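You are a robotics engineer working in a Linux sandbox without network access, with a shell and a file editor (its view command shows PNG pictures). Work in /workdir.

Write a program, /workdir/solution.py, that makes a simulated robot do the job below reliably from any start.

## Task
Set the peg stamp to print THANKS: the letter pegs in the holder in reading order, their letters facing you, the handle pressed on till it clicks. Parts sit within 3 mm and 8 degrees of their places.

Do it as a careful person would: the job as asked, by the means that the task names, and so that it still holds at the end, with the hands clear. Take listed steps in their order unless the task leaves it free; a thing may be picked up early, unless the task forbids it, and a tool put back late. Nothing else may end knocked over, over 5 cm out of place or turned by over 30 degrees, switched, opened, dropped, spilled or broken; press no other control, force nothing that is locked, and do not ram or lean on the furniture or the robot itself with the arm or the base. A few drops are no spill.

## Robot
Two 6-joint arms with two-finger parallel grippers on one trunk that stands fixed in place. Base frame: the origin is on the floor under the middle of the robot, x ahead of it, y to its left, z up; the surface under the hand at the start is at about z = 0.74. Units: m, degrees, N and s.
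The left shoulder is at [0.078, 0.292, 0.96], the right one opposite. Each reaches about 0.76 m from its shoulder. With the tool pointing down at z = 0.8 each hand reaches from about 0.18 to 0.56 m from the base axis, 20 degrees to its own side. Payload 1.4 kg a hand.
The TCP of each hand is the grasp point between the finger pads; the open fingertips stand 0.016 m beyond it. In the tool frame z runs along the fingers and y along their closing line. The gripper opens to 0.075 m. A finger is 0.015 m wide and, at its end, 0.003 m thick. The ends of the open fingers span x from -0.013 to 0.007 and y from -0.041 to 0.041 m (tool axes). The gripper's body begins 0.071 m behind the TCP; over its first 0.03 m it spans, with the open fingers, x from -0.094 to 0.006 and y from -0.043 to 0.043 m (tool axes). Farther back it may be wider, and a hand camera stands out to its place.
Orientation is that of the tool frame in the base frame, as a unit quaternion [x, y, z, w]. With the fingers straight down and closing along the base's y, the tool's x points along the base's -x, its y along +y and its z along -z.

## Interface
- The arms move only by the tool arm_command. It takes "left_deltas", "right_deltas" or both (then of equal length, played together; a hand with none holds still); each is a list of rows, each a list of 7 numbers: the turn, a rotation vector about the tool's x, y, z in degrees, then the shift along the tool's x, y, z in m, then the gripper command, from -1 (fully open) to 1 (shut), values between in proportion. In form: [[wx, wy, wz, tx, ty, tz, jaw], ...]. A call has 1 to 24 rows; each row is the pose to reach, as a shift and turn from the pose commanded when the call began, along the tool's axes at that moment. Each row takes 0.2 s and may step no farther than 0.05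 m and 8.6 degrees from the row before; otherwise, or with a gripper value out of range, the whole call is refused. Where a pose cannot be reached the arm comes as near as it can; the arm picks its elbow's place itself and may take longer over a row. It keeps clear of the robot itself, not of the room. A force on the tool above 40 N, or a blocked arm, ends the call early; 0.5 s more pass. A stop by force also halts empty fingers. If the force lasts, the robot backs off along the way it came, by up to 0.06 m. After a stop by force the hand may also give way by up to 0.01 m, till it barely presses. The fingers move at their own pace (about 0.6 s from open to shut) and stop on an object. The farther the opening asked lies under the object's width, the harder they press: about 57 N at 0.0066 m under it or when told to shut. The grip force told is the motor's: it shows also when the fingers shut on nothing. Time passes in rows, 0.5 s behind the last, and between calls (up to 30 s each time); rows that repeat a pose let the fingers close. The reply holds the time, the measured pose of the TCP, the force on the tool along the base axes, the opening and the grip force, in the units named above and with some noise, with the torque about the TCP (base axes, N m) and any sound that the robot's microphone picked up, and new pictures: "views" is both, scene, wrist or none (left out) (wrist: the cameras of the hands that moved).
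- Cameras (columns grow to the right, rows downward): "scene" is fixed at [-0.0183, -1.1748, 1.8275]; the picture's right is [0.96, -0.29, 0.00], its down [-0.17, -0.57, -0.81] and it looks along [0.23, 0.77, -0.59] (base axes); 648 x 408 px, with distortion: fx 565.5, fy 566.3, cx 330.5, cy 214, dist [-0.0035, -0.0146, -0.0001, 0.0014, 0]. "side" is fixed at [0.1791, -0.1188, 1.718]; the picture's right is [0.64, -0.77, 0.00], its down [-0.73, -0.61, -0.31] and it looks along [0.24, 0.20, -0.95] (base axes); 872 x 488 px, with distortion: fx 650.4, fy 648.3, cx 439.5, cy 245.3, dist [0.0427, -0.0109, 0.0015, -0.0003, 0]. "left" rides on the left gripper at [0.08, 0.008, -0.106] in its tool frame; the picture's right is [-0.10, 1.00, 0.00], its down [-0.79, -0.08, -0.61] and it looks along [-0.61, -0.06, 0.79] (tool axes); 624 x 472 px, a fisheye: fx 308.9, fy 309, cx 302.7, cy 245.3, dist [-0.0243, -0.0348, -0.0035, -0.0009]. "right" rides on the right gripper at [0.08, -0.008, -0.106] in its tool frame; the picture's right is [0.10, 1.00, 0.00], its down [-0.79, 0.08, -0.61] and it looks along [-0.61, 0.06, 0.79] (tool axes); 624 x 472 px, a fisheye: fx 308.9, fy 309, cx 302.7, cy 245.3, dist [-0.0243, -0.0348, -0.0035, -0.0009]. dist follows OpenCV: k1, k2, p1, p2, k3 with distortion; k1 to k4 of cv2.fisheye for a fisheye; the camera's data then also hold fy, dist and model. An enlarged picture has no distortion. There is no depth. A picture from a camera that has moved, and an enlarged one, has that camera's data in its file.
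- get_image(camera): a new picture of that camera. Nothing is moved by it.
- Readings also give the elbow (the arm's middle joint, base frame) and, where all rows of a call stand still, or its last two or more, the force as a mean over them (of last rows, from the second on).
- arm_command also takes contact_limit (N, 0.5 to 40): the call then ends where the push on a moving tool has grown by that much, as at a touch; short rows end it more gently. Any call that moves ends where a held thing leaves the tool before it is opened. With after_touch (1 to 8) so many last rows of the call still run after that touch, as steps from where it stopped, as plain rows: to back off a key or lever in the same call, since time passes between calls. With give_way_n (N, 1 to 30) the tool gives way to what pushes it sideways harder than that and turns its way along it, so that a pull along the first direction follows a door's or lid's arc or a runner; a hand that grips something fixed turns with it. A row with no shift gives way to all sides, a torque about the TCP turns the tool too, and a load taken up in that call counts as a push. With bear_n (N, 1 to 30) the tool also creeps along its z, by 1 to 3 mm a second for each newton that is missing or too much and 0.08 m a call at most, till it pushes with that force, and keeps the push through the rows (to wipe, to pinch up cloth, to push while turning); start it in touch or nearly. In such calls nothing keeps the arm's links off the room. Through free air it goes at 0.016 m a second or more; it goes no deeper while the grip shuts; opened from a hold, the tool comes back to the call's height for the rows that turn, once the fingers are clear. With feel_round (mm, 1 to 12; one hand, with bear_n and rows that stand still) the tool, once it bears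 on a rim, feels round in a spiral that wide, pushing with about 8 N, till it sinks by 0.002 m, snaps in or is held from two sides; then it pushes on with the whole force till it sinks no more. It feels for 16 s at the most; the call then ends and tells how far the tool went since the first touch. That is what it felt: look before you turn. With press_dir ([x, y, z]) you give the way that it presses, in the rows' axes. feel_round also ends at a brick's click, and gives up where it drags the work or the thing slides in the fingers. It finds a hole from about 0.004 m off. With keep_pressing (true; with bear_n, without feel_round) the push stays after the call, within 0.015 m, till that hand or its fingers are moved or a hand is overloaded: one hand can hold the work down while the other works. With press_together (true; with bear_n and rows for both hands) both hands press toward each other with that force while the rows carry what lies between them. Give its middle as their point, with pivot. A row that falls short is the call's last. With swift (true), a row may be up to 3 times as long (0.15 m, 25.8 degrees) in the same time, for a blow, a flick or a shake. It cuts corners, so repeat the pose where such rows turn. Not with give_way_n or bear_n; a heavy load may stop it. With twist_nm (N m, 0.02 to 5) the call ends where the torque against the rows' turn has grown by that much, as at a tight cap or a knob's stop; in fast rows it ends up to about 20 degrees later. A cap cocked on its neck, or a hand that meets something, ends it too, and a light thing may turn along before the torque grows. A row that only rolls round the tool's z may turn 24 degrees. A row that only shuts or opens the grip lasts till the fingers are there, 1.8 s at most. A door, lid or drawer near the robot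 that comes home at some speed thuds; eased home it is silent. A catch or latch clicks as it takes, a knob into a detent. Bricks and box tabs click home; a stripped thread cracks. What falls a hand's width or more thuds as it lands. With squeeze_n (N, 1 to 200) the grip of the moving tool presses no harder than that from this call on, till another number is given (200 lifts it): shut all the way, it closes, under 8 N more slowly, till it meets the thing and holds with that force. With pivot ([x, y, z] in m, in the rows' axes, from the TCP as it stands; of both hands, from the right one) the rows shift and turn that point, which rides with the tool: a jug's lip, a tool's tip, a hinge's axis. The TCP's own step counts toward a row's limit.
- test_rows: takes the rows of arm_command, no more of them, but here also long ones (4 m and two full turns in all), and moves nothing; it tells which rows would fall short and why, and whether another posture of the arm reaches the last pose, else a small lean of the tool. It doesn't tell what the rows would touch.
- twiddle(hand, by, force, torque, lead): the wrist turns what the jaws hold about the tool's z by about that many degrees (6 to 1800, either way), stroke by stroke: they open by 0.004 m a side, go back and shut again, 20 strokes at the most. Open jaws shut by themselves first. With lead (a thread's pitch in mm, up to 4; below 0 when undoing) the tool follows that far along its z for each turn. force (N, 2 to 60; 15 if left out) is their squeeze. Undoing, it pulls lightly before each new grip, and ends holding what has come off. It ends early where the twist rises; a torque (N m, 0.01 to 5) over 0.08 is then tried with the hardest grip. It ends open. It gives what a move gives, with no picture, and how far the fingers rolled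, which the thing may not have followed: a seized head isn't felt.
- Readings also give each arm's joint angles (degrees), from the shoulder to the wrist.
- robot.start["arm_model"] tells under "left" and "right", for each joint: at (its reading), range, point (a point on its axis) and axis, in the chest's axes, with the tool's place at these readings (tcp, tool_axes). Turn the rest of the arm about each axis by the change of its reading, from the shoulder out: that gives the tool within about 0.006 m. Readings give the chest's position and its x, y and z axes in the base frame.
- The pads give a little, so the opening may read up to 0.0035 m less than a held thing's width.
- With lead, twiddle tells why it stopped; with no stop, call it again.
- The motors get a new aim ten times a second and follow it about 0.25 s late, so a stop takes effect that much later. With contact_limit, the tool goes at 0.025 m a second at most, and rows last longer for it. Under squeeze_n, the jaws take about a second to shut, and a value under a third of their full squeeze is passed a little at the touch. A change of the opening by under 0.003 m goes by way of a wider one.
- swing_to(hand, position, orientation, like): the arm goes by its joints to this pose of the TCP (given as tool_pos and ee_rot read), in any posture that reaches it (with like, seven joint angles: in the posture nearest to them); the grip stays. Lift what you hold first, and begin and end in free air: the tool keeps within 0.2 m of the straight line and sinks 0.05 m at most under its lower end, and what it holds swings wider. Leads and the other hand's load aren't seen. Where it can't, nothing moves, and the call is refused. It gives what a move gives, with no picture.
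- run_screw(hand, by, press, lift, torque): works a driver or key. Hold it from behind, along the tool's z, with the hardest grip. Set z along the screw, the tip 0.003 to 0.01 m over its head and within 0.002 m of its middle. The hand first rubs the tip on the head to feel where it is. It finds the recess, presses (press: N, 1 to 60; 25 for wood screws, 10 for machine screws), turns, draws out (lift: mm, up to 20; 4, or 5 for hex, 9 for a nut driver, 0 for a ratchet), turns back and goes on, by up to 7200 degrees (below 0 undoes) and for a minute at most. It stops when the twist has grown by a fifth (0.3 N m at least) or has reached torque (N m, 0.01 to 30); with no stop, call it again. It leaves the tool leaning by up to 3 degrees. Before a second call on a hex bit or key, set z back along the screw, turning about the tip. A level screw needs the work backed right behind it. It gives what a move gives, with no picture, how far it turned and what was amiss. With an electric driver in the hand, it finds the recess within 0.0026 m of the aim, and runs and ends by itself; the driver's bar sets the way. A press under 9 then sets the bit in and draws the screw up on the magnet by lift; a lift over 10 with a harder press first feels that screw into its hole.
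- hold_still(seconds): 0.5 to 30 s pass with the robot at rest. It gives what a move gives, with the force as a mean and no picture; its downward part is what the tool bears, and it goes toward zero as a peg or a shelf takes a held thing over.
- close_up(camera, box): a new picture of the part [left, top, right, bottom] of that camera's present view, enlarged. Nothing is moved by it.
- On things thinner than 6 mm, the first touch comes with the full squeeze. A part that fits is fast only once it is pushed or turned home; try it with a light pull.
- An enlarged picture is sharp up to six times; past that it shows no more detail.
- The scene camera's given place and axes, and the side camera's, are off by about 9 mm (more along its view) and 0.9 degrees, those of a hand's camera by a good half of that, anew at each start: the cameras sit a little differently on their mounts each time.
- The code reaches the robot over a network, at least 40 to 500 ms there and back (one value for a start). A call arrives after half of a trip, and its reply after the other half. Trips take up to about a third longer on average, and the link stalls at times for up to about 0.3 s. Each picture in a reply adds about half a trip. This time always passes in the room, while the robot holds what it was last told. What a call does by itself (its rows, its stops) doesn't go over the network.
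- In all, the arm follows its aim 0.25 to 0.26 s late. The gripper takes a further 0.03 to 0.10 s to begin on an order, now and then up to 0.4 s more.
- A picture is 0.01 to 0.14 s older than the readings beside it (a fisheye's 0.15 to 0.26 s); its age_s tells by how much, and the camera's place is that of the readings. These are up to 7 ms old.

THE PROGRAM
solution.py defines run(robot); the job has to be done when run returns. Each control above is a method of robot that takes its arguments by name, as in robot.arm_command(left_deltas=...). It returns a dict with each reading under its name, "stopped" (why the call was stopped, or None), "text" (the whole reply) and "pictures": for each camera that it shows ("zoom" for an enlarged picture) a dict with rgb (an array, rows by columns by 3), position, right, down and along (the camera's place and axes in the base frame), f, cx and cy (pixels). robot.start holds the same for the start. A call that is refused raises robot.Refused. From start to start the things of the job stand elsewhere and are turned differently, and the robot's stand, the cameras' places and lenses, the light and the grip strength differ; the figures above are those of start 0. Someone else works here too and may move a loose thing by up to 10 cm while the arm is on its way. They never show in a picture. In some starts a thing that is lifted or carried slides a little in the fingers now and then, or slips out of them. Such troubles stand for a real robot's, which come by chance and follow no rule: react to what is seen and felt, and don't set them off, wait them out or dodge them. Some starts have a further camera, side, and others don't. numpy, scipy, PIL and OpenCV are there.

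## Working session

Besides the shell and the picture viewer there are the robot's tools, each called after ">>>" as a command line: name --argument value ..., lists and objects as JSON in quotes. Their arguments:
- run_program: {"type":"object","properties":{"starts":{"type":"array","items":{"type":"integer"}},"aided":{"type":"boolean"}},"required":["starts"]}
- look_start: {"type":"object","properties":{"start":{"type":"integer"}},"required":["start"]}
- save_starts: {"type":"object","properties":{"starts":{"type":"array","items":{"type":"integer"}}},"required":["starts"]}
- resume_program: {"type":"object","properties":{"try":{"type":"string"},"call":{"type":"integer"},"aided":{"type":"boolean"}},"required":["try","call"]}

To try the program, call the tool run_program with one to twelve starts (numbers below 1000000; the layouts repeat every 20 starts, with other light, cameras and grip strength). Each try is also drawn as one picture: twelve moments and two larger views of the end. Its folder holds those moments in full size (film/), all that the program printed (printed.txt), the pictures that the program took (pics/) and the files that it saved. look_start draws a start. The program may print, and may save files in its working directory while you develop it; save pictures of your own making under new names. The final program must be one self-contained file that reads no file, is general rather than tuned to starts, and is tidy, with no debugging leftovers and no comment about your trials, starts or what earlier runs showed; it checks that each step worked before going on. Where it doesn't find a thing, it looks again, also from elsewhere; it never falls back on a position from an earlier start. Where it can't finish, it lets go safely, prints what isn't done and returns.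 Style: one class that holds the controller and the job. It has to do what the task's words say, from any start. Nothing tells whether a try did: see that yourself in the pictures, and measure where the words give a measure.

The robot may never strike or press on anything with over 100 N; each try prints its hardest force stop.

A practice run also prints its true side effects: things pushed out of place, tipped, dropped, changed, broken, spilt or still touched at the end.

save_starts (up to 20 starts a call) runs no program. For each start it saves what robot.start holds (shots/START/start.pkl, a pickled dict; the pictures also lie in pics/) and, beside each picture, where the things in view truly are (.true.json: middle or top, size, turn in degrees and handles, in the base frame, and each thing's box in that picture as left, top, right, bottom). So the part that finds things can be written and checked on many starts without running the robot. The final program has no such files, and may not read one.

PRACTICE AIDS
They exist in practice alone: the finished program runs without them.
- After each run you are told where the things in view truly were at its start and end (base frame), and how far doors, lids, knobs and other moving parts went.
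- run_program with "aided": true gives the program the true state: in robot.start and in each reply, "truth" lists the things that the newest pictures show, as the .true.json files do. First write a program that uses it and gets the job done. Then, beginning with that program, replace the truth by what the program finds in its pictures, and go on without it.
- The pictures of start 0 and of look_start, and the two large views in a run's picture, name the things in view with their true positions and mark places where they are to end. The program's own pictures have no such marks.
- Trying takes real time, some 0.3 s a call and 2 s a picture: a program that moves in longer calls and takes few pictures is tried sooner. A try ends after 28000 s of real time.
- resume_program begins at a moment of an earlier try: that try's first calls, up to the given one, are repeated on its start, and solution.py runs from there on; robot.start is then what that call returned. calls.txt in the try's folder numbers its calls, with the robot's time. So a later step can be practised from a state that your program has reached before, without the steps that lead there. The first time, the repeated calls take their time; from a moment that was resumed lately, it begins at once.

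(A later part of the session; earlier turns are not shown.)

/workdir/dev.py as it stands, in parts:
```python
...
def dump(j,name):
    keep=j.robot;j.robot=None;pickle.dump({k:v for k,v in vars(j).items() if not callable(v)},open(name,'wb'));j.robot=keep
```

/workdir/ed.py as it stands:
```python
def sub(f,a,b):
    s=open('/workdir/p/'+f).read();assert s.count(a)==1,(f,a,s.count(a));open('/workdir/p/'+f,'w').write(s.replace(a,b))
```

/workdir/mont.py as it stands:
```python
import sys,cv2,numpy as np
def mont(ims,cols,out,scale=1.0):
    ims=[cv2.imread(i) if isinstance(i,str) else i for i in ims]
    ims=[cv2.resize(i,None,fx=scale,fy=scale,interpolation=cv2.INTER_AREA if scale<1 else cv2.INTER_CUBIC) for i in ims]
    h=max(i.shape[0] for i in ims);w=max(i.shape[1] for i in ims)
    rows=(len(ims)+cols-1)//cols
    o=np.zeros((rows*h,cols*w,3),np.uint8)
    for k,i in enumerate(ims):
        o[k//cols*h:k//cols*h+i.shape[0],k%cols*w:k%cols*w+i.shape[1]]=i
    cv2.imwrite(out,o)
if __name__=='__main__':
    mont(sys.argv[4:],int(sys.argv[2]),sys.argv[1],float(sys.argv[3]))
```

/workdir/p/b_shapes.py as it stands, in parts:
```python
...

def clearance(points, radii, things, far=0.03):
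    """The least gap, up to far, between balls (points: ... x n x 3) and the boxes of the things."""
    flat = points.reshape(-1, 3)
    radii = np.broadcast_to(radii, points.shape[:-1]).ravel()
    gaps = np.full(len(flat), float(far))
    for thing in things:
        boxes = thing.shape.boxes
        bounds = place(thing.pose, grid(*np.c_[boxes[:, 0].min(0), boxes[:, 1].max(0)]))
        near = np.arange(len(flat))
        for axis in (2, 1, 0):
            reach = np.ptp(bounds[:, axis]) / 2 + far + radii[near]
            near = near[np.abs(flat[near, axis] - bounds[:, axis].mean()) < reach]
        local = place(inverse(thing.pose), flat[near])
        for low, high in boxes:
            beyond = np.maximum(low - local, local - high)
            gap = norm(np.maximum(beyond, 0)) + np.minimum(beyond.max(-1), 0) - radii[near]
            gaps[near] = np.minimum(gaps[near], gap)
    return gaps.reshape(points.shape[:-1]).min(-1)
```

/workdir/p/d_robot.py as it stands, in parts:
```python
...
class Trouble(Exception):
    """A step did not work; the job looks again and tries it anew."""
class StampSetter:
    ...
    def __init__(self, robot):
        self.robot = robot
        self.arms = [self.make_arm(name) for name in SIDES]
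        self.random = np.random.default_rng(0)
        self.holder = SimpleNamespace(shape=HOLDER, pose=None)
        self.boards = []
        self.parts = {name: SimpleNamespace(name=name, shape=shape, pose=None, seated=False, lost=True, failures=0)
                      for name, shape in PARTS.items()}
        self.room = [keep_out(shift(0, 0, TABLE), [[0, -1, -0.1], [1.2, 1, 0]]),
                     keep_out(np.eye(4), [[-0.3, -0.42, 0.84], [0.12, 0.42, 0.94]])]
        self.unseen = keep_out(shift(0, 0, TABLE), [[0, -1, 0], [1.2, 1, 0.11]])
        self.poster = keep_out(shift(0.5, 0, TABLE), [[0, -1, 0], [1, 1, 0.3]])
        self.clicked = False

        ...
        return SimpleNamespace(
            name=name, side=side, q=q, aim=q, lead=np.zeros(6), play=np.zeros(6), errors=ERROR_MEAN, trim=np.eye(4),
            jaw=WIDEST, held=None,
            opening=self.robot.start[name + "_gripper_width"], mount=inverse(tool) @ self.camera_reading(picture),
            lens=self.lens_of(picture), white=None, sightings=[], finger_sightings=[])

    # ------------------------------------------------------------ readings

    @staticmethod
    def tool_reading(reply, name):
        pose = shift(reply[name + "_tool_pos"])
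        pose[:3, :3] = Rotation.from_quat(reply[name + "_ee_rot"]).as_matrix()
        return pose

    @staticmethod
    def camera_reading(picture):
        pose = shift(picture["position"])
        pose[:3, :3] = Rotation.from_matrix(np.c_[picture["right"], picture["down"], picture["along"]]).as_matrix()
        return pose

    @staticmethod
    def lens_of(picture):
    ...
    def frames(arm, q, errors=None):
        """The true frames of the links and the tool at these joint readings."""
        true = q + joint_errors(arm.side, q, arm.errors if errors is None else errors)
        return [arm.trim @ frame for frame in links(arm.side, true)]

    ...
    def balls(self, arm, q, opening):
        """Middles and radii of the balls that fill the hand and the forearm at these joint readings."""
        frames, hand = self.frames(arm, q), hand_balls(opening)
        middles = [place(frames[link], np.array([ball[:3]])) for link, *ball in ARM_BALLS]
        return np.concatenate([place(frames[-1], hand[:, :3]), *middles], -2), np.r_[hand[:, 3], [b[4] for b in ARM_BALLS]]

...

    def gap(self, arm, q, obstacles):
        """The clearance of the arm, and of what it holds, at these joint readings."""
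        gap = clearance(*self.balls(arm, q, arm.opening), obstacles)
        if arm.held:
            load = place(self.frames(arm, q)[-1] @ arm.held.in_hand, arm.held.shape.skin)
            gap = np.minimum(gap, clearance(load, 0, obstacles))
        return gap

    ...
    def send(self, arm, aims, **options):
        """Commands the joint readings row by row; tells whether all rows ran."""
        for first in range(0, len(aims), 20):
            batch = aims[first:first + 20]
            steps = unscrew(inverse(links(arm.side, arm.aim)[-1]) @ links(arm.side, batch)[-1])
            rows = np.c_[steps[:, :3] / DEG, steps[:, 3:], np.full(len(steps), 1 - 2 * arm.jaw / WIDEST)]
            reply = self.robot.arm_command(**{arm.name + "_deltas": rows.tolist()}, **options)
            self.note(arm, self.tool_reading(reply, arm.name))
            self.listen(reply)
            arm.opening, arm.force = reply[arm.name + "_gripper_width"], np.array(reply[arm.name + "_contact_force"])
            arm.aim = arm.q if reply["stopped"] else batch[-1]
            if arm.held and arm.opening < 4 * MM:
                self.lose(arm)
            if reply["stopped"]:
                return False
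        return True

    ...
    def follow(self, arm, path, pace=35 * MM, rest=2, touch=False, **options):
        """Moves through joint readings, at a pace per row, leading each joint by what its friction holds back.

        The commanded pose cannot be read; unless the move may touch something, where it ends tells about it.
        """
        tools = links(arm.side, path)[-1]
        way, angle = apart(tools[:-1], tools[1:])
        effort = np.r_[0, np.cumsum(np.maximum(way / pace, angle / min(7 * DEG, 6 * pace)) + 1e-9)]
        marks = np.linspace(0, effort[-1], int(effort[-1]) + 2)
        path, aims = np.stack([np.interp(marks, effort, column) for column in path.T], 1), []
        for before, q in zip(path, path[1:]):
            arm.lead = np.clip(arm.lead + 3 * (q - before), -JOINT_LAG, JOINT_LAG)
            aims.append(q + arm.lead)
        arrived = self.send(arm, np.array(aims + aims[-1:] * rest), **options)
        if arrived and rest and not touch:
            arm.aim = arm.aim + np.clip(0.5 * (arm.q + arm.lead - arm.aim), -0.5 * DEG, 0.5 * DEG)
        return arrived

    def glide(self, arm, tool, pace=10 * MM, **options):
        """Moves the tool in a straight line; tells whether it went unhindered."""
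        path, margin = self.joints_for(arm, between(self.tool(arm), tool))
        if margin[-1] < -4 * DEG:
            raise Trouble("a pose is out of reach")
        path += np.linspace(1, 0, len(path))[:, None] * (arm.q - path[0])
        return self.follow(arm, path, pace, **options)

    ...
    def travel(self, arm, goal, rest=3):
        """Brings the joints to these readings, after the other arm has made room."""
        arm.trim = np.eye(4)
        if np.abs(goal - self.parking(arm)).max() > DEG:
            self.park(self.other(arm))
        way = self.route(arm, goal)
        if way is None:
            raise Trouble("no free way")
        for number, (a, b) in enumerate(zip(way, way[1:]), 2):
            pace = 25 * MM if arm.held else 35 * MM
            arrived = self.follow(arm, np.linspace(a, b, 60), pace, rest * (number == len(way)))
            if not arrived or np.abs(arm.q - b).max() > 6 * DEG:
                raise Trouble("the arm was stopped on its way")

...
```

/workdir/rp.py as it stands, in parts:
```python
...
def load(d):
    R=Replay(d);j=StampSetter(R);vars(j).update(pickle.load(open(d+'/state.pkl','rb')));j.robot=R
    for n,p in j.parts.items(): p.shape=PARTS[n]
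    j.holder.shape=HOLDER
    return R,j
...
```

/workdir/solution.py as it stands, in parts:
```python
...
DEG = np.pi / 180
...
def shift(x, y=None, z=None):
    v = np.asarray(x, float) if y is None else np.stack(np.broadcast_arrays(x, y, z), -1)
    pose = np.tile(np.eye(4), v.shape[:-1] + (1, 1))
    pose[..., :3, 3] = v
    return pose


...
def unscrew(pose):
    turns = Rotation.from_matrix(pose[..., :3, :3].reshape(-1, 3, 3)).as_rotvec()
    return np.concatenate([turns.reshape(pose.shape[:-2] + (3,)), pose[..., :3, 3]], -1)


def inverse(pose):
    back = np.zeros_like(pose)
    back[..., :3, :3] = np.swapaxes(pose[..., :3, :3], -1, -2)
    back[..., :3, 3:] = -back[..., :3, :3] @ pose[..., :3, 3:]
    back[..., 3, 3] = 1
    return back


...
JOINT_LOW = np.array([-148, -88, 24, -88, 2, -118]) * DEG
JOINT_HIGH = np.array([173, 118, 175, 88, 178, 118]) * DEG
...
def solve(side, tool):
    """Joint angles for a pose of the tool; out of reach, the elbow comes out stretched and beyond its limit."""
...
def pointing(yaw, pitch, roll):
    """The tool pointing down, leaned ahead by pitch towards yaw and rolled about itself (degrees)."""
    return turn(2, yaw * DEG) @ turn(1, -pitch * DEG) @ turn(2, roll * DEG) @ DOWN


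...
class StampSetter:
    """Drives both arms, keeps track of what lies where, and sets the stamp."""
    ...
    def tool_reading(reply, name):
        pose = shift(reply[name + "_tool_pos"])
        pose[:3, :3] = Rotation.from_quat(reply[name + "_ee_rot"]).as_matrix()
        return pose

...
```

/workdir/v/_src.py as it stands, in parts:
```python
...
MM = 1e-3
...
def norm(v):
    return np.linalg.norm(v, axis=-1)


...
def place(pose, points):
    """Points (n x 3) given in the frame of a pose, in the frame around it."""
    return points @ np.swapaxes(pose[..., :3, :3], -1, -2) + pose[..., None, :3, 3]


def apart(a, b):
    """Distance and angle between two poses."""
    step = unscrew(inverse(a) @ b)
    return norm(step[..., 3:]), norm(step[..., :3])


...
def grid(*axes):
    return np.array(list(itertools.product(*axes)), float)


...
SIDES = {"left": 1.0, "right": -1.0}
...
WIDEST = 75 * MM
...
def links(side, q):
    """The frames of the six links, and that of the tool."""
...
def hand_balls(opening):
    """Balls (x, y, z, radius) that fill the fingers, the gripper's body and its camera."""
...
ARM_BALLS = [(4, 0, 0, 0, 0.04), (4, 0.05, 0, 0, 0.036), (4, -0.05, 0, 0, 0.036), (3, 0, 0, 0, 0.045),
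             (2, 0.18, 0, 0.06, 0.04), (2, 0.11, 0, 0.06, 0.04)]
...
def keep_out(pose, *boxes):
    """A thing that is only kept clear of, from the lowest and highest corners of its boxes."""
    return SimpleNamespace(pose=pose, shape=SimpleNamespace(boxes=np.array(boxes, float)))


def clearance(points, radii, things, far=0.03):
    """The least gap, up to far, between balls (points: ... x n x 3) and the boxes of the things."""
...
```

```bash
cd /workdir && cat runs/014_start9/printed.txt | tail -20; tail -12 runs/014_start9/debug.txt; ls; ls runs | tail -30; grep -l test_rows *.py
```

```text
    ~~~~~~~~~~~~^^^^^^
  File "solution.py", line 1242, in inspect
    arm = self.face(self.around(part, 6 * MM), [0.2, 0.25, 0.31], [view.pose[:3, 3] for view in views], part)
  File "solution.py", line 1227, in face
    self.travel(arm, q)
    ~~~~~~~~~~~^^^^^^^^
  File "solution.py", line 857, in travel
    arrived = self.follow(arm, np.linspace(a, b, 60), pace, rest * (number == len(way)))
  File "solution.py", line 804, in follow
    arrived = self.send(arm, np.array(aims + aims[-1:] * rest), **options)
  File "solution.py", line 776, in send
    reply = self.robot.arm_command(**{arm.name + "_deltas": rows.tolist()}, **options)
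  File "solution.py", line 1495, in f
    r=getattr(s.robot,n)(**k);s.log.append((n,k,s.strip(r)));s.take(r)
    return self._answer()
           ~~~~~~~~~~~~^^
Refused: row 1 steps farther than a row can; nothing moved
111 load score 0.89 col 0.69 seen 43 sd [0.4 0.8 1.1|0.2 0.4 1.0] [-0.4 -0.7 -0.2|0.1 0.2 0.3]
113 put down [0.2 0.3 0.1|-1.4 0.6 1.1] [-0.3 -1.4  1. ]
120 letters H 0.9684 [ 2.34 -0.65  1.18  0.2  -0.85 -0.88  0.    0.  ]
120 plan H right [-122.0 122.0 10.7|-0.0 -1.7 24.2]
123 pregrasp score 0.97 col 0.90 seen 91 sd [0.4 0.2 0.5|0.1 0.4 0.7] [0.7 -0.4 -0.7|-0.8 1.8 -0.6]
125 pregrasp score 0.83 col 0.89 seen 91 sd [0.4 0.2 0.5|0.1 0.4 0.5] [1.0 0.0 -0.4|-0.3 -0.9 0.4]
126    settle [-0.7 -0.9 0.6|-2.3 -0.4 22.0]
127    settle [-0.9 -0.5 0.5|-2.4 -2.9 21.9]
128    settle [-1.4 0.2 0.1|-2.6 -7.2 21.0]
129    settle [-2.6 0.6 0.1|-5.0 -13.3 22.4]
131 grip 0
132 TROUBLE the fingers did not close well on H
bundle.py
cache.py
cam.py
col.py
dev.py
e1.py
e2.py
e3.py
e4.py
e5.py
e6.py
e7.py
ed.py
kin.py
lay.py
models.py
mont.py
p
pics
pnp0.py
rp.py
runs
shots
sm.py
solution.py
src
start0
t1.py
t10.py
t11.py
t12.py
t13.py
t14.py
t15.py
t16.py
t17.py
t18.py
t19.py
t2.py
t20.py
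t21.py
t3.py
t4.py
t5.py
t6.py
t7.py
t8.py
t9.py
v
004_start5
005_start5
006_start17
006_start5
006_start9
007_start9
008_start5
009_start6
010_start0
010_start10
010_start13
010_start14
010_start18
010_start19
010_start2
010_start3
010_start4
010_start7
011_start0
012_start0
013_start0
014_start11
014_start12
014_start16
014_start17
014_start18
014_start5
014_start6
014_start8
014_start9
```

View /workdir/start0/pics/000_scene.png

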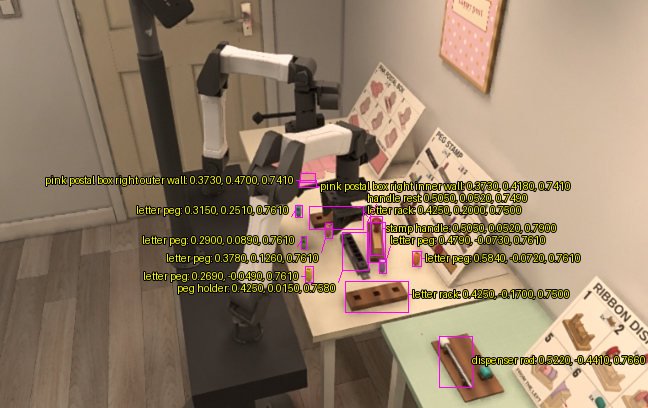

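```bash
cd /workdir && cat > e8.py <<'E'
def run(robot):
    j=StampSetter(robot);rng=np.random.default_rng(1);out=[]
    for arm in j.arms:
        here=j.tool_reading(robot.start,arm.name)
        n=0
        while n<450:
            p=rng.uniform([0.13,-0.2,0.76],[0.36,0.42,1.02])*[1,arm.side,1]
            T=shift(p)@pointing(rng.uniform(-180,180),rng.uniform(0,45),rng.uniform(-180,180))
            q=solve(arm.side,T)
            if np.minimum(q-JOINT_LOW,JOINT_HIGH-q).min()<2*DEG: continue
            n+=1
            s=unscrew(inverse(here)@T)
            try:
                r=robot.test_rows(**{arm.name+'_deltas':[np.r_[s[:3]/DEG,s[3:],-1].tolist()]})
                out.append((arm.name,q,T,{k:v for k,v in r.items() if k!='pictures'}))
            except robot.Refused as e:
                out.append((arm.name,q,T,{'text':'REFUSED '+str(e)}))
    pickle.dump(out,open('probe.pkl','wb'))
E
cat p/[a-z]_*.py dev.py e8.py > solution.py
```

```text
(no output)
```

>>> run_program --starts '[0]' --aided true

```text
start 0: the program ran to its end; ended at 90 s after 902 calls; force stops 0; side effects: none; picture: runs/015_start0/film.png
truly, at the start (base frame, m): letter peg middle [0.378, 0.126, 0.761], turned -140.0 degrees; letter peg middle [0.269, -0.049, 0.761], turned 138.0 degrees; letter peg middle [0.29, 0.089, 0.761], turned -15.0 degrees; letter peg middle [0.315, 0.251, 0.761], turned -28.0 degrees; letter peg middle [0.584, -0.072, 0.761], turned -146.0 degrees; letter peg middle [0.479, -0.073, 0.761], turned 48.0 degrees; stamp handle middle [0.505, 0.052, 0.79], turned -107.0 degrees; peg holder middle [0.425, 0.015, 0.758], turned -90.0 degrees; letter rack middle [0.425, -0.17, 0.75], turned -90.0 degrees; letter rack middle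 [0.425, 0.2, 0.75], turned -90.0 degrees; handle rest middle [0.505, 0.052, 0.749], turned -107.0 degrees; pink postal box right inner wall middle [0.373, 0.418, 0.741], turned to 0.0 degrees (shut 90.0, open 0.0); pink postal box right wall top middle [0.373, 0.444, 0.741], turned to 0.0 degrees (shut 90.0, open 0.0); pink postal box right front ear middle [0.297, 0.474, 0.741], turned to -0.0 degrees (shut 90.0, open 0.0); pink postal box right outer wall middle [0.373, 0.47, 0.741], turned to 0.0 degrees (shut 90.0, open 0.0); dispenser rod middle [0.522, -0.441, 0.766], turned -57.0 degrees
truly, at the end (base frame, m): letter peg middle [0.378, 0.126, 0.761], turned -140.0 degrees; letter peg middle [0.269, -0.049, 0.761], turned 138.0 degrees; letter peg middle [0.29, 0.089, 0.761], turned -15.0 degrees; letter peg middle [0.315, 0.251, 0.761], turned -28.0 degrees; letter peg middle [0.584, -0.072, 0.761], turned -146.0 degrees; letter peg middle [0.479, -0.073, 0.761], turned 48.0 degrees; stamp handle middle [0.505, 0.052, 0.79], turned -107.0 degrees; peg holder middle [0.425, 0.015, 0.758], turned -90.0 degrees; letter rack middle [0.425, -0.17, 0.75], turned -90.0 degrees; letter rack middle [0.425, 0.2, 0.75], turned -90.0 degrees; handle rest middle [0.505, 0.052, 0.749], turned -107.0 degrees; pink postal box right inner wall middle [0.373, 0.418, 0.741], turned to 0.0 degrees (shut 90.0, open 0.0); pink postal box right wall top middle [0.373, 0.444, 0.741], turned to 0.0 degrees (shut 90.0, open 0.0); pink postal box right front ear middle [0.297, 0.474, 0.741], turned to -0.0 degrees (shut 90.0, open 0.0); pink postal box right outer wall middle [0.373, 0.47, 0.741], turned to 0.0 degrees (shut 90.0, open 0.0); dispenser rod middle [0.522, -0.441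, 0.766], turned -57.0 degrees
truly, parts that move: pink postal box right inner wall turns from 90 (shut) to 0 (open) degrees: 0 at the start, 0 to 0 on the way, 0 at the end; pink postal box right wall top turns from 90 (shut) to 0 (open) degrees: 0 at the start, 0 to 0 on the way, 0 at the end; pink postal box right front ear turns from 90 (shut) to 0 (open) degrees: -0 at the start, -0 to -0 on the way, -0 at the end; pink postal box right outer wall turns from 90 (shut) to 0 (open) degrees: 0 at the start, 0 to 0 on the way, 0 at the end
```

```bash
cd /workdir && cat > t22.py <<'E'
from rp import *
import re,collections
P=pickle.load(open('runs/015_start0/probe.pkl','rb'))
print(P[0][3].keys())
c=collections.Counter(re.sub(r'[-\d.]+','#',p[3]['text'])[:330] for p in P)
for k,v in c.most_common(12): print(v,k)
E
python t22.py
```

```text
dict_keys(['stopped', 'text', 'every row is in reach', 'truth'])
552 every row is in reach
65 left hand would fall short: row # (row #: the arm would meet the other arm; short by # m and # degrees; no clear posture reaches the last pose from here; it does with the tool turned by [#, #, #] degrees about the base axes)
59 left hand would fall short: row # (row #: the arm would meet the robot's body; short by # m and # degrees; no clear posture reaches the last pose from here)
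41 right hand would fall short: row # (row #: the arm would meet the other arm; short by # m and # degrees; no clear posture reaches the last pose from here; it does with the tool turned by [#, #, #] degrees about the base axes)
39 right hand would fall short: row # (row #: the arm would meet the robot's body; short by # m and # degrees; no clear posture reaches the last pose from here)
32 left hand would fall short: row # (row #: the arm would meet the other arm; short by # m and # degrees; no clear posture reaches the last pose from here)
29 right hand would fall short: row # (row #: the arm would meet the robot's body; short by # m and # degrees; no clear posture reaches the last pose from here; it does with the tool turned by [#, #, #] degrees about the base axes)
23 left hand would fall short: row # (row #: the arm would meet the robot's body; short by # m and # degrees; no clear posture reaches the last pose from here; it does with the tool turned by [#, #, #] degrees about the base axes)
18 left hand would fall short: row # (row #: the arm would meet the other arm; short by # m and # degrees; another posture of the arm reaches the last pose)
16 right hand would fall short: row # (row #: the arm would meet the other arm; short by # m and # degrees; no clear posture reaches the last pose from here)
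9 right hand would fall short: row # (row #: the arm would meet the other arm; short by # m and # degrees; another posture of the arm reaches the last pose)
4 left hand would fall short: row # (row #: joint # at its end (# is at the shoulder); short by # m and # degrees; another posture of the arm reaches the last pose)
```

```bash
cd /workdir && cat > t22.py <<'E'
from rp import *
import re,collections
P=pickle.load(open('runs/015_start0/probe.pkl','rb'))
rows=[]
for name,q,T,r in P:
    t=r['text']
    if t.startswith('every'): lab=0
    elif "robot's body" in t and 'no clear posture' in t: lab=1
    else: continue
    rows.append((SIDES[name],q,T,lab))
lab=np.array([r[3] for r in rows]);print(len(lab),lab.sum())
hb=hand_balls(WIDEST)
M=[];F=[]
for s,q,T,l in rows:
    fr=links(s,q);m=np.r_[place(fr[-1],hb[:,:3]),np.array([place(fr[k],np.array([b[:3]]))[0] for k,*b in ARM_BALLS])]
    M.append(m);F.append(fr)
M=np.array(M);Rr=np.r_[hb[:,3],[b[4] for b in ARM_BALLS]]
def feat(xf,zt):
    return clearance(M,Rr,[keep_out(np.eye(4),[[-.3,-.6,.3],[xf,.6,zt]])],0.2)
def own(rad):
    out=[]
    for m,fr,r in zip(M,F,rows):
        pts=np.r_[place(fr[1],grid([0],[0],np.linspace(-.06,.22,15)))]
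        out.append((norm(m[:len(hb),None]-pts)-Rr[:len(hb),None]).min())
    return np.array(out)-rad
o=own(0)
best=[]
for xf in np.arange(.1,.2,.005):
  for zt in np.arange(.82,.98,.01):
    f=feat(xf,zt)
    for rad in (0.02,0.03,.04,.05,.06,.07,.08):
        g=np.minimum(f,o-rad);best.append((((g<0)!=lab).sum(),xf,zt,rad,g[lab==1].max(),g[lab==0].min()))
best.sort();print(np.array(best[:8]).round(3).tolist())
_,xf,zt,rad,*_=best[0];f=feat(xf,zt);g=np.minimum(f,o-rad)
for k in np.flatnonzero((g<0)!=lab): print(lab[k],rows[k][0],(rows[k][1]/DEG).round(),rows[k][2][:3,3]*1000//1,round(f[k],3),round(o[k]-rad,3))
E
python t22.py
```

```text
702 150
[[13.0, 0.155, 0.86, 0.02, 0.016, -0.017], [14.0, 0.155, 0.86, 0.03, 0.007, -0.017], [15.0, 0.16, 0.86, 0.02, 0.016, -0.017], [16.0, 0.16, 0.86, 0.03, 0.006, -0.017], [17.0, 0.15, 0.86, 0.02, 0.016, -0.017], [17.0, 0.15, 0.86, 0.03, 0.012, -0.017], [17.0, 0.155, 0.87, 0.02, 0.016, -0.027], [18.0, 0.155, 0.87, 0.03, 0.006, -0.027]]
1 1.0 [ 15. -18. 153.  39.  90. -37.] [205. 288. 838.] 0.007 0.035
1 1.0 [-15. -37. 145.  66.  67. -89.] [198. 311. 910.] 0.031 0.013
1 1.0 [-36. -14. 148.  43.  97.  62.] [205. 382. 845.] 0.003 0.045
0 1.0 [  3.  13. 153.  10. 118. -10.] [232. 376. 773.] -0.006 0.034
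0 1.0 [ -1. -14. 164.  -2. 118.  -5.] [268. 384. 824.] -0.017 0.012
0 1.0 [ 58. -31. 152.  23.  83.  -8.] [170.  97. 888.] 0.013 -0.001
0 1.0 [ 25. -19. 155.  53.  65. 112.] [137. 146. 868.] 0.003 -0.001
0 1.0 [-46. -14. 158.  39.  68. 104.] [236. 339. 841.] -0.001 0.011
1 1.0 [-38. -39. 149.  59.  86. 114.] [222. 363. 906.] 0.051 0.001
1 -1.0 [ 15. -30. 140.  71.  93.  71.] [ 167. -237.  917.] 0.043 0.016
1 -1.0 [ 31.  -7. 146.  45.  91.  36.] [ 172. -209.  839.] 0.006 0.048
1 -1.0 [-15. -42. 145.  75.  63. -72.] [ 157. -288.  917.] 0.045 0.004
1 -1.0 [-21. -32. 147.  68.  65. -35.] [ 149. -283.  901.] 0.011 0.002
```

```bash
cd /workdir && cat >> t22.py <<'E'
Q=np.array([r[1] for r in rows])/DEG
f=feat(.165,.865)
print('left',[(Q[k].round().tolist(),round(f[k],3)) for k in np.flatnonzero((lab==1)&(f>0))])
print('ok with f<0',((lab==0)&(f<0)).sum())
k=np.argsort(o)[:60];print(np.c_[o[k]*1000,Q[k,2],lab[k],f[k]*1000].round().astype(int).tolist())
print(sorted(zip((o[Q[:,2]<135]*1000).round()))[:10])
E
python t22.py | tail -4
```

```text
left [([-41.0, -50.0, 152.0, 65.0, 110.0, 95.0], np.float64(0.009)), ([-15.0, -37.0, 145.0, 66.0, 67.0, -89.0], np.float64(0.025)), ([-21.0, -46.0, 150.0, 81.0, 96.0, 109.0], np.float64(0.014)), ([17.0, -41.0, 147.0, 73.0, 88.0, -57.0], np.float64(0.027)), ([71.0, -22.0, 158.0, 66.0, 123.0, -36.0], np.float64(0.008)), ([-38.0, -39.0, 149.0, 59.0, 86.0, 114.0], np.float64(0.04)), ([-40.0, -75.0, 159.0, 61.0, 103.0, 78.0], np.float64(0.006)), ([15.0, -30.0, 140.0, 71.0, 93.0, 71.0], np.float64(0.038)), ([31.0, -66.0, 153.0, 62.0, 91.0, 12.0], np.float64(0.025)), ([-2.0, -5.0, 136.0, 80.0, 122.0, 7.0], np.float64(0.045)), ([-15.0, -42.0, 145.0, 75.0, 63.0, -72.0], np.float64(0.04)), ([-21.0, -32.0, 147.0, 68.0, 65.0, -35.0], np.float64(0.006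)), ([-9.0, -7.0, 148.0, 43.0, 86.0, -10.0], np.float64(0.013)), ([7.0, -25.0, 155.0, 31.0, 60.0, 5.0], np.float64(0.034)), ([-25.0, -15.0, 141.0, 63.0, 95.0, 1.0], np.float64(0.005)), ([-62.0, -56.0, 154.0, 66.0, 74.0, 85.0], np.float64(0.03)), ([-17.0, -48.0, 138.0, 77.0, 92.0, -12.0], np.float64(0.069)), ([17.0, -46.0, 145.0, 73.0, 91.0, -94.0], np.float64(0.041))]
ok with f<0 19
[[-9, 158, 1, 8], [-6, 158, 1, -40], [-6, 159, 1, 6], [-5, 163, 1, -30], [-5, 150, 1, 14], [-5, 171, 1, -59], [-5, 162, 1, -8], [-4, 171, 1, -34], [-3, 157, 1, -38], [-2, 147, 1, 27], [-1, 154, 1, 30], [-1, 154, 1, -8], [0, 152, 1, 9], [1, 164, 1, -38], [2, 167, 1, -17], [2, 159, 1, -34], [3, 166, 1, -75], [3, 141, 1, 5], [4, 153, 1, 25], [5, 165, 1, -51], [6, 159, 1, -36], [6, 148, 1, 13], [6, 169, 1, -47], [7, 155, 1, 34], [8, 160, 1, -33], [9, 161, 1, -33], [9, 169, 1, -46], [9, 169, 1, -50], [10, 153, 1, -30], [10, 136, 1, 45], [10, 149, 1, -5], [15, 164, 1, -24], [16, 164, 1, -8], [17, 138, 1, 69], [19, 165, 1, -76], [19, 170, 1, -45], [19, 155, 0, -2], [19, 152, 0, 8], [19, 145, 1, 41], [19, 150, 1, -22], [20, 166, 1, -70], [20, 144, 1, -12], [21, 149, 1, 40], [22, 147, 1, 6], [22, 160, 0, 10], [23, 156, 1, -39], [24, 145, 1, 40], [24, 154, 1, -72], [25, 147, 1, -6], [26, 158, 1, -15], [27, 136, 0, 32], [27, 167, 1, -36], [28, 165, 1, -23], [29, 137, 0, 10], [30, 161, 0, 12], [31, 154, 0, -1], [31, 158, 0, -9], [32, 151, 1, -28], [32, 164, 0, -22], [32, 159, 1, -47]]
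[(np.float64(35.0),), (np.float64(40.0),), (np.float64(46.0),), (np.float64(47.0),), (np.float64(48.0),), (np.float64(48.0),), (np.float64(50.0),), (np.float64(56.0),), (np.float64(56.0),), (np.float64(56.0),)]
```

```bash
cd /workdir && python - <<'E'
from ed import sub
import pickle
L=pickle.load(open('runs/014_start8/log.pkl','rb'))
print({k:(v if k not in('truth','text','pictures') else '..') for k,v in L[-1][2].items()})
sub('d_robot.py','''keep_out(np.eye(4), [[-0.3, -0.42, 0.84], [0.12, 0.42, 0.94]])]''','''keep_out(np.eye(4), [[-0.3, -0.6, 0.3], [0.168, 0.6, 0.868]])]''')
E
grep -n "balls(" p/*.py
```

```text
{'stopped': None, 'text': '..', 'clock': 693.4, 'left_tool_pos': [0.2497, 0.4375, 0.9927], 'left_ee_rot': [-0.217, 0.976, 0.001, -0.002], 'left_contact_force': [0.2, -0.7, -1.4], 'left_torque': [0.0, -0.03, -0.08], 'left_gripper_width': 0.0747, 'left_grip_force': 0.0, 'left_joint angles': [-34.1, 1.3, 0.0, 100.4, 78.4, 90.2, -9.0], 'left_elbow': [0.0809, 0.3172, 1.2237], 'right_tool_pos': [0.2588, 0.0376, 0.8242], 'right_ee_rot': [0.828, -0.522, 0.19, 0.074], 'right_contact_force': [-0.4, -5.3, 0.0], 'right_torque': [0.02, 0.01, -0.05], 'right_gripper_width': 0.045, 'right_grip_force': 0.0, 'right_joint angles': [71.6, 53.4, 0.0, 70.3, 70.4, 109.0, -41.6], 'right_elbow': [0.1335, -0.08, 1.1181], 'right hand out of reach, approached as far as the arm can': "row 1 (row 1: the arm would meet the robot's body; short by 0.014 m and 3.0 degrees)", "right joints allow a turn about the tool's z of": [160.0, 0.0], 'chest position': [-0.0001, -0.0, 0.9599], 'chest axes': [[1.0, 0.0, 0.0], [0.0, 1.0, 0.0], [0.0, 0.0, 1.0]], 'truth': '..', 'pictures': '..'}
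p/b_shapes.py:132:def hand_balls(opening):
p/d_robot.py:93:    def balls(self, arm, q, opening):
p/d_robot.py:95:        frames, hand = self.frames(arm, q), hand_balls(opening)
p/d_robot.py:108:        middles, radii = self.balls(arm, arm.q, WIDEST)
p/d_robot.py:114:        gap = clearance(*self.balls(arm, q, arm.opening), obstacles)
p/f_plan.py:36:            gap[some] = clearance(*self.balls(arm, q[:, some], opening), obstacles, 10 * MM).min(0)
```

```bash
cd /workdir && cat t20.py t15.py; ls shots
```

```text
exec(open('rp.py').read())
ims=[]
for s,n in ((4,'handle'),(7,'handle'),(13,'handle'),(13,'K'),(2,'A'),(14,'handle')):
    d=f'runs/010_start{s}';R,j,views,c=restore(d)
    P,B,j.poster=pickle.load(open(d+'/stock.pkl','rb'))
    for m in P: j.parts[m].pose=P[m];j.parts[m].lost=False
    j.boards=[SimpleNamespace(shape=BOARDS[k],pose=p) for k,p in B]
    p=j.parts[n];v=best_views(views,place(p.pose,p.shape.skin),1)[0];im=show(v,[(p.shape,p.pose)],3)
    u=(project(v,place(inverse(v.pose)@p.pose,p.shape.skin)).mean(0)*3).astype(int);x,y=np.clip(u-250,0,[im.shape[1]-500,im.shape[0]-500]);ims.append(im[y:y+500,x:x+500])
    print(s,n,'knob/up',p.pose[:3,2],'at',p.pose[:3,3],'poster gap',clearance(place(p.pose,p.shape.skin),0,[j.poster],1).round(3),'foot',j.poster.pose[:3,3],unscrew(j.poster.pose)[:3]/DEG)
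    G=p.shape.grasps;tools=p.pose@np.array([g.pose for g in G]);rows=[]
    for arm in j.arms:
        q,m=j.joints_for(arm,np.array([tools,j.backed_off(tools)]))
        for k in np.flatnonzero((m.min(0)>-6*DEG)&(tools[:,2,2]<-.2)&(abs(tools[:,2,1])<.45)):
            b=j.balls(arm,q[:,k],G[k].opening);gs=[clearance(*b,[o]).min() for o in j.obstacles(but=p)];o=int(np.argmin(gs));ob=j.obstacles(but=p)[o]
            per=clearance(b[0][:,:,None],b[1][:,None],[ob]).min(0).argmin()
            rows.append((min(gs),'%s g%d m%.0f gap%.0f %s ball%s'%(arm.name[0],k,m[:,k].min()/DEG,min(gs)/MM,'poster' if ob is j.poster else getattr(ob.shape,'colour','room'),(place(inverse(tools[k]),b[0][0])[per]/MM).round())))
    for r in sorted(rows,reverse=True)[:4]: print('     ',r[1])
mont(ims,3,'v/m.png',.9)
exec(open('rp.py').read())
def desc(j,p):
    t=time.time();arm,g=j.plan(p)
    if arm is None: return 'NONE %.1fs'%(time.time()-t)
    c0=j.costs(arm,p,p.pose[None],[g])[0,0];c=j.costs(arm,p,p.stops,[g])[:,0];k=(c+p.values).argmin()
    pit=lambda T:np.degrees(np.arccos(-T[2,2]))
    return '%s g%d pit%.0f/%.0f c%.1f+%.1f+%.1f n%d %.1fs'%(arm.name[0],p.shape.grasps.index(g) if 0 else [x is g for x in p.shape.grasps].index(True),pit(p.pose@g.pose),pit(p.stops[k]@g.pose),c0,c[k],p.values[k],len(p.stops),time.time()-t)
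for s in sys.argv[1:]:
    d=f'runs/010_start{s}';R,j,views,c=restore(d)
    if os.path.exists(d+'/stock.pkl'): 
        P,B,j.poster=pickle.load(open(d+'/stock.pkl','rb'))
        for n in P: j.parts[n].pose=P[n]
        j.boards=[SimpleNamespace(shape=BOARDS[k],pose=p) for k,p in B]
    else:
        j.find_poster(views);j.take_stock(views)
        pickle.dump(({n:p.pose for n,p in j.parts.items()},[(int(b.shape is BOARDS[1]),b.pose) for b in j.boards],j.poster),open(d+'/stock.pkl','wb'))
    j.unseen=[];j.map_table(views);print('start',s,j.plain.sum(),len(j.boards))
    for n,p in j.parts.items():
        if n!='handle' and p.pose[2,2]<-.9: p.pose=resting(p.shape,p.pose@turn(0,np.pi)) if resting(p.shape,p.pose@turn(0,np.pi)) is not None else p.pose@turn(0,np.pi)
        print('   ',n,p.pose[:3,3],p.pose[2,2].round(2),desc(j,p));p.pose=j.seats(p,0)[0]
0
1
10
11
12
13
14
15
16
17
18
19
2
3
4
5
6
7
8
9
```

```bash
cd /workdir && python - <<'E'
from ed import sub
sub('d_robot.py','''    def gap(self, arm, q, obstacles):
        """The clearance of the arm, and of what it holds, at these joint readings."""
        gap = clearance(*self.balls(arm, q, arm.opening), obstacles)
''','''    def leeway(self, arm, q, opening, obstacles, far=0.03):
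        """The clearance of the hand and the forearm from the obstacles, and of the hand from its own upper arm."""
        middles, radii = self.balls(arm, q, opening)
        hand = place(inverse(self.frames(arm, q)[1]), middles[..., :-len(ARM_BALLS), :])
        return np.minimum(clearance(hand, radii[:-len(ARM_BALLS)], [UPPER_ARM], far), clearance(middles, radii, obstacles, far))

    def gap(self, arm, q, obstacles):
        """The clearance of the arm, and of what it holds, at these joint readings."""
        gap = self.leeway(arm, q, arm.opening, obstacles)
''')
sub('f_plan.py','clearance(*self.balls(arm, q[:, some], opening), obstacles, 10 * MM).min(0)','self.leeway(arm, q[:, some], opening, obstacles, 10 * MM).min(0)')
sub('b_shapes.py','''def clearance(points''','''UPPER_ARM = keep_out(np.eye(4), [[-0.036, -0.036, -0.09], [0.036, 0.036, 0.24]])


def clearance(points''')
sub('d_robot.py','''            reply = self.robot.arm_command(**{arm.name + "_deltas": rows.tolist()}, **options)
''','''            try:
                reply = self.robot.arm_command(**{arm.name + "_deltas": rows.tolist()}, **options)
            except self.robot.Refused as refusal:
                arm.aim = arm.q
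                raise Trouble(f"a move was refused: {refusal}") from refusal
''')
sub('d_robot.py','''            arm.aim = arm.q if reply["stopped"] else batch[-1]
''','''            hindered = reply["stopped"] or "out of reach" in reply["text"]
            arm.aim = arm.q if hindered else batch[-1]
''')
sub('d_robot.py','''            if reply["stopped"]:
                return False''','''            if hindered:
                return False''')
sub('d_robot.py','''        path, aims = np.stack([np.interp(marks, effort, column) for column in path.T], 1), []
''','''        path = np.stack([np.interp(marks, effort, column) for column in path.T], 1)
        aims = [arm.q] if self.strayed(arm, arm.aim) else []
''')
sub('d_robot.py','''    def glide(self''','''    @staticmethod
    def strayed(arm, q, way=12 * MM, angle=1.5 * DEG):
        """Whether the tool is that far from where these joint readings would put it."""
        return (np.array(apart(*links(arm.side, np.array([arm.q, q]))[-1])) > [way, angle]).any()

    def glide(self''')
sub('d_robot.py','np.abs(arm.q - b).max() > 6 * DEG:','self.strayed(arm, b, 30 * MM, 6 * DEG):')
E
cat > t23.py <<'E'
import json,glob
for s in range(20):
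    T={}
    for f in glob.glob(f'shots/{s}/pics/*.true.json'):
        d=json.load(open(f));d=d if isinstance(d,list) else d.get('things',d)
        for t in d:
            if 'centre' in t: T[t['name'],tuple(t['centre'])]=t
    print(s,[(k[0][:12],[round(x*1000) for x in k[1]],[round(x*1000) for x in t['size']] if 'handle' in k[0] and 'rest' not in k[0] else '',t.get('turn')) for k,t in T.items() if 'handle' in k[0] or 'holder' in k[0]])
E
python t23.py
```

```text
0 [('stamp handle', [505, 52, 790], [158, 30, 87], None), ('peg holder', [425, 15, 758], '', None), ('handle rest', [505, 52, 749], '', None)]
1 [('stamp handle', [462, 21, 790], [158, 30, 87], None), ('peg holder', [375, 65, 758], '', None), ('handle rest', [462, 21, 749], '', None)]
2 [('stamp handle', [557, 70, 753], [158, 30, 87], None), ('peg holder', [425, -85, 758], '', None), ('handle rest', [525, -85, 749], '', None)]
3 [('stamp handle', [475, -184, 756], [158, 30, 87], None), ('peg holder', [475, 65, 758], '', None), ('handle rest', [575, 65, 749], '', None)]
4 [('stamp handle', [683, 22, 761], [158, 30, 87], None), ('peg holder', [525, 65, 758], '', None), ('handle rest', [625, 65, 749], '', None)]
5 [('stamp handle', [314, 241, 753], [158, 30, 87], None), ('peg holder', [475, 65, 758], '', None), ('handle rest', [575, 65, 749], '', None)]
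6 [('stamp handle', [440, 66, 765], [158, 30, 87], None), ('peg holder', [375, 65, 758], '', None), ('handle rest', [475, 65, 749], '', None)]
7 [('stamp handle', [574, 157, 768], [158, 30, 87], None), ('peg holder', [425, 115, 758], '', None), ('handle rest', [525, 115, 749], '', None)]
8 [('stamp handle', [504, 1, 753], [158, 30, 87], None), ('peg holder', [375, -35, 758], '', None), ('handle rest', [438, -47, 749], '', None)]
9 [('stamp handle', [497, -193, 753], [158, 30, 87], None), ('peg holder', [375, 15, 758], '', None), ('handle rest', [475, 15, 749], '', None)]
10 [('stamp handle', [487, -12, 753], [158, 30, 87], None), ('peg holder', [425, 65, 758], '', None)]
11 [('stamp handle', [646, -120, 761], [158, 30, 87], None), ('peg holder', [475, -85, 758], '', None), ('handle rest', [575, -85, 749], '', None)]
12 [('stamp handle', [311, 109, 753], [158, 30, 87], None), ('peg holder', [425, 65, 758], '', None), ('handle rest', [525, 65, 749], '', None)]
13 [('stamp handle', [666, 106, 769], [158, 30, 87], None), ('peg holder', [525, 115, 758], '', None), ('handle rest', [658, 143, 749], '', None)]
14 [('stamp handle', [574, -15, 764], [158, 30, 87], None), ('peg holder', [525, 65, 758], '', None), ('handle rest', [625, 65, 749], '', None)]
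15 [('stamp handle', [520, 89, 790], [158, 30, 87], None), ('peg holder', [425, 65, 758], '', None), ('handle rest', [520, 89, 749], '', None)]
16 [('stamp handle', [547, -12, 765], [158, 30, 87], None), ('peg holder', [375, 15, 758], '', None), ('handle rest', [475, 15, 749], '', None)]
17 [('stamp handle', [547, 264, 753], [158, 30, 87], None), ('peg holder', [425, 15, 758], '', None), ('handle rest', [525, 15, 749], '', None)]
18 [('stamp handle', [577, -111, 764], [158, 30, 87], None), ('peg holder', [525, -34, 758], '', None), ('handle rest', [625, -35, 749], '', None)]
19 [('stamp handle', [291, 42, 753], [158, 30, 87], None), ('peg holder', [375, 15, 758], '', None), ('handle rest', [475, 15, 749], '', None)]
```

```bash
cd /workdir && python t20.py
```

```text
4 handle knob/up [ 0.93 -0.19  0.31] at [0.65 0.03 0.75] poster gap -0.004 foot [0.7  0.06 0.74] [-0.37 31.    1.35]
      l g94 m25 gap-22 room ball[  90.    0. -121.]
      l g75 m31 gap-23 room ball[  90.    0. -121.]
      r g113 m17 gap-23 room ball[  90.   -0. -121.]
7 handle knob/up [0.81 0.13 0.58] at [0.54 0.15 0.75] poster gap -0.003 foot [0.58 0.11 0.74] [ 0.   30.33 -0.01]
      l g92 m65 gap-1 poster ball[ -4. -24.  15.]
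      l g91 m49 gap-1 poster ball[ -4. -24.  15.]
      l g72 m61 gap-2 poster ball[-4. 24. 15.]
      l g73 m63 gap-3 holder ball[  90.    0. -121.]
13 handle knob/up [ 0.95  0.29 -0.09] at [0.64 0.1  0.77] poster gap 0.018 foot [0.72 0.12 0.74] [-0.1  32.33  0.33]
      l g18 m16 gap-1 brown ball[ 4. 25. -1.]
13 K knob/up [ 0. -0. -1.] at [ 0.67 -0.04  0.76] poster gap 0.032 foot [0.72 0.12 0.74] [-0.1  32.33  0.33]
2 A knob/up [ 0.94 -0.19 -0.28] at [ 0.47 -0.31  0.76] poster gap 0.119 foot [ 0.62 -0.07  0.74] [-0.31 32.33  1.07]
14 handle knob/up [-0.04  0.96 -0.27] at [ 0.58 -0.03  0.77] poster gap 0.065 foot [0.71 0.09 0.74] [-0.94 32.32  3.25]
      l g174 m16 gap3 brown ball[ 6. 13. 14.]
      r g175 m20 gap2 brown ball[ 5. 13. 15.]
      l g175 m53 gap2 brown ball[ 6. 13. 14.]
      l g92 m-4 gap1 room ball[-4. 24. 14.]
```

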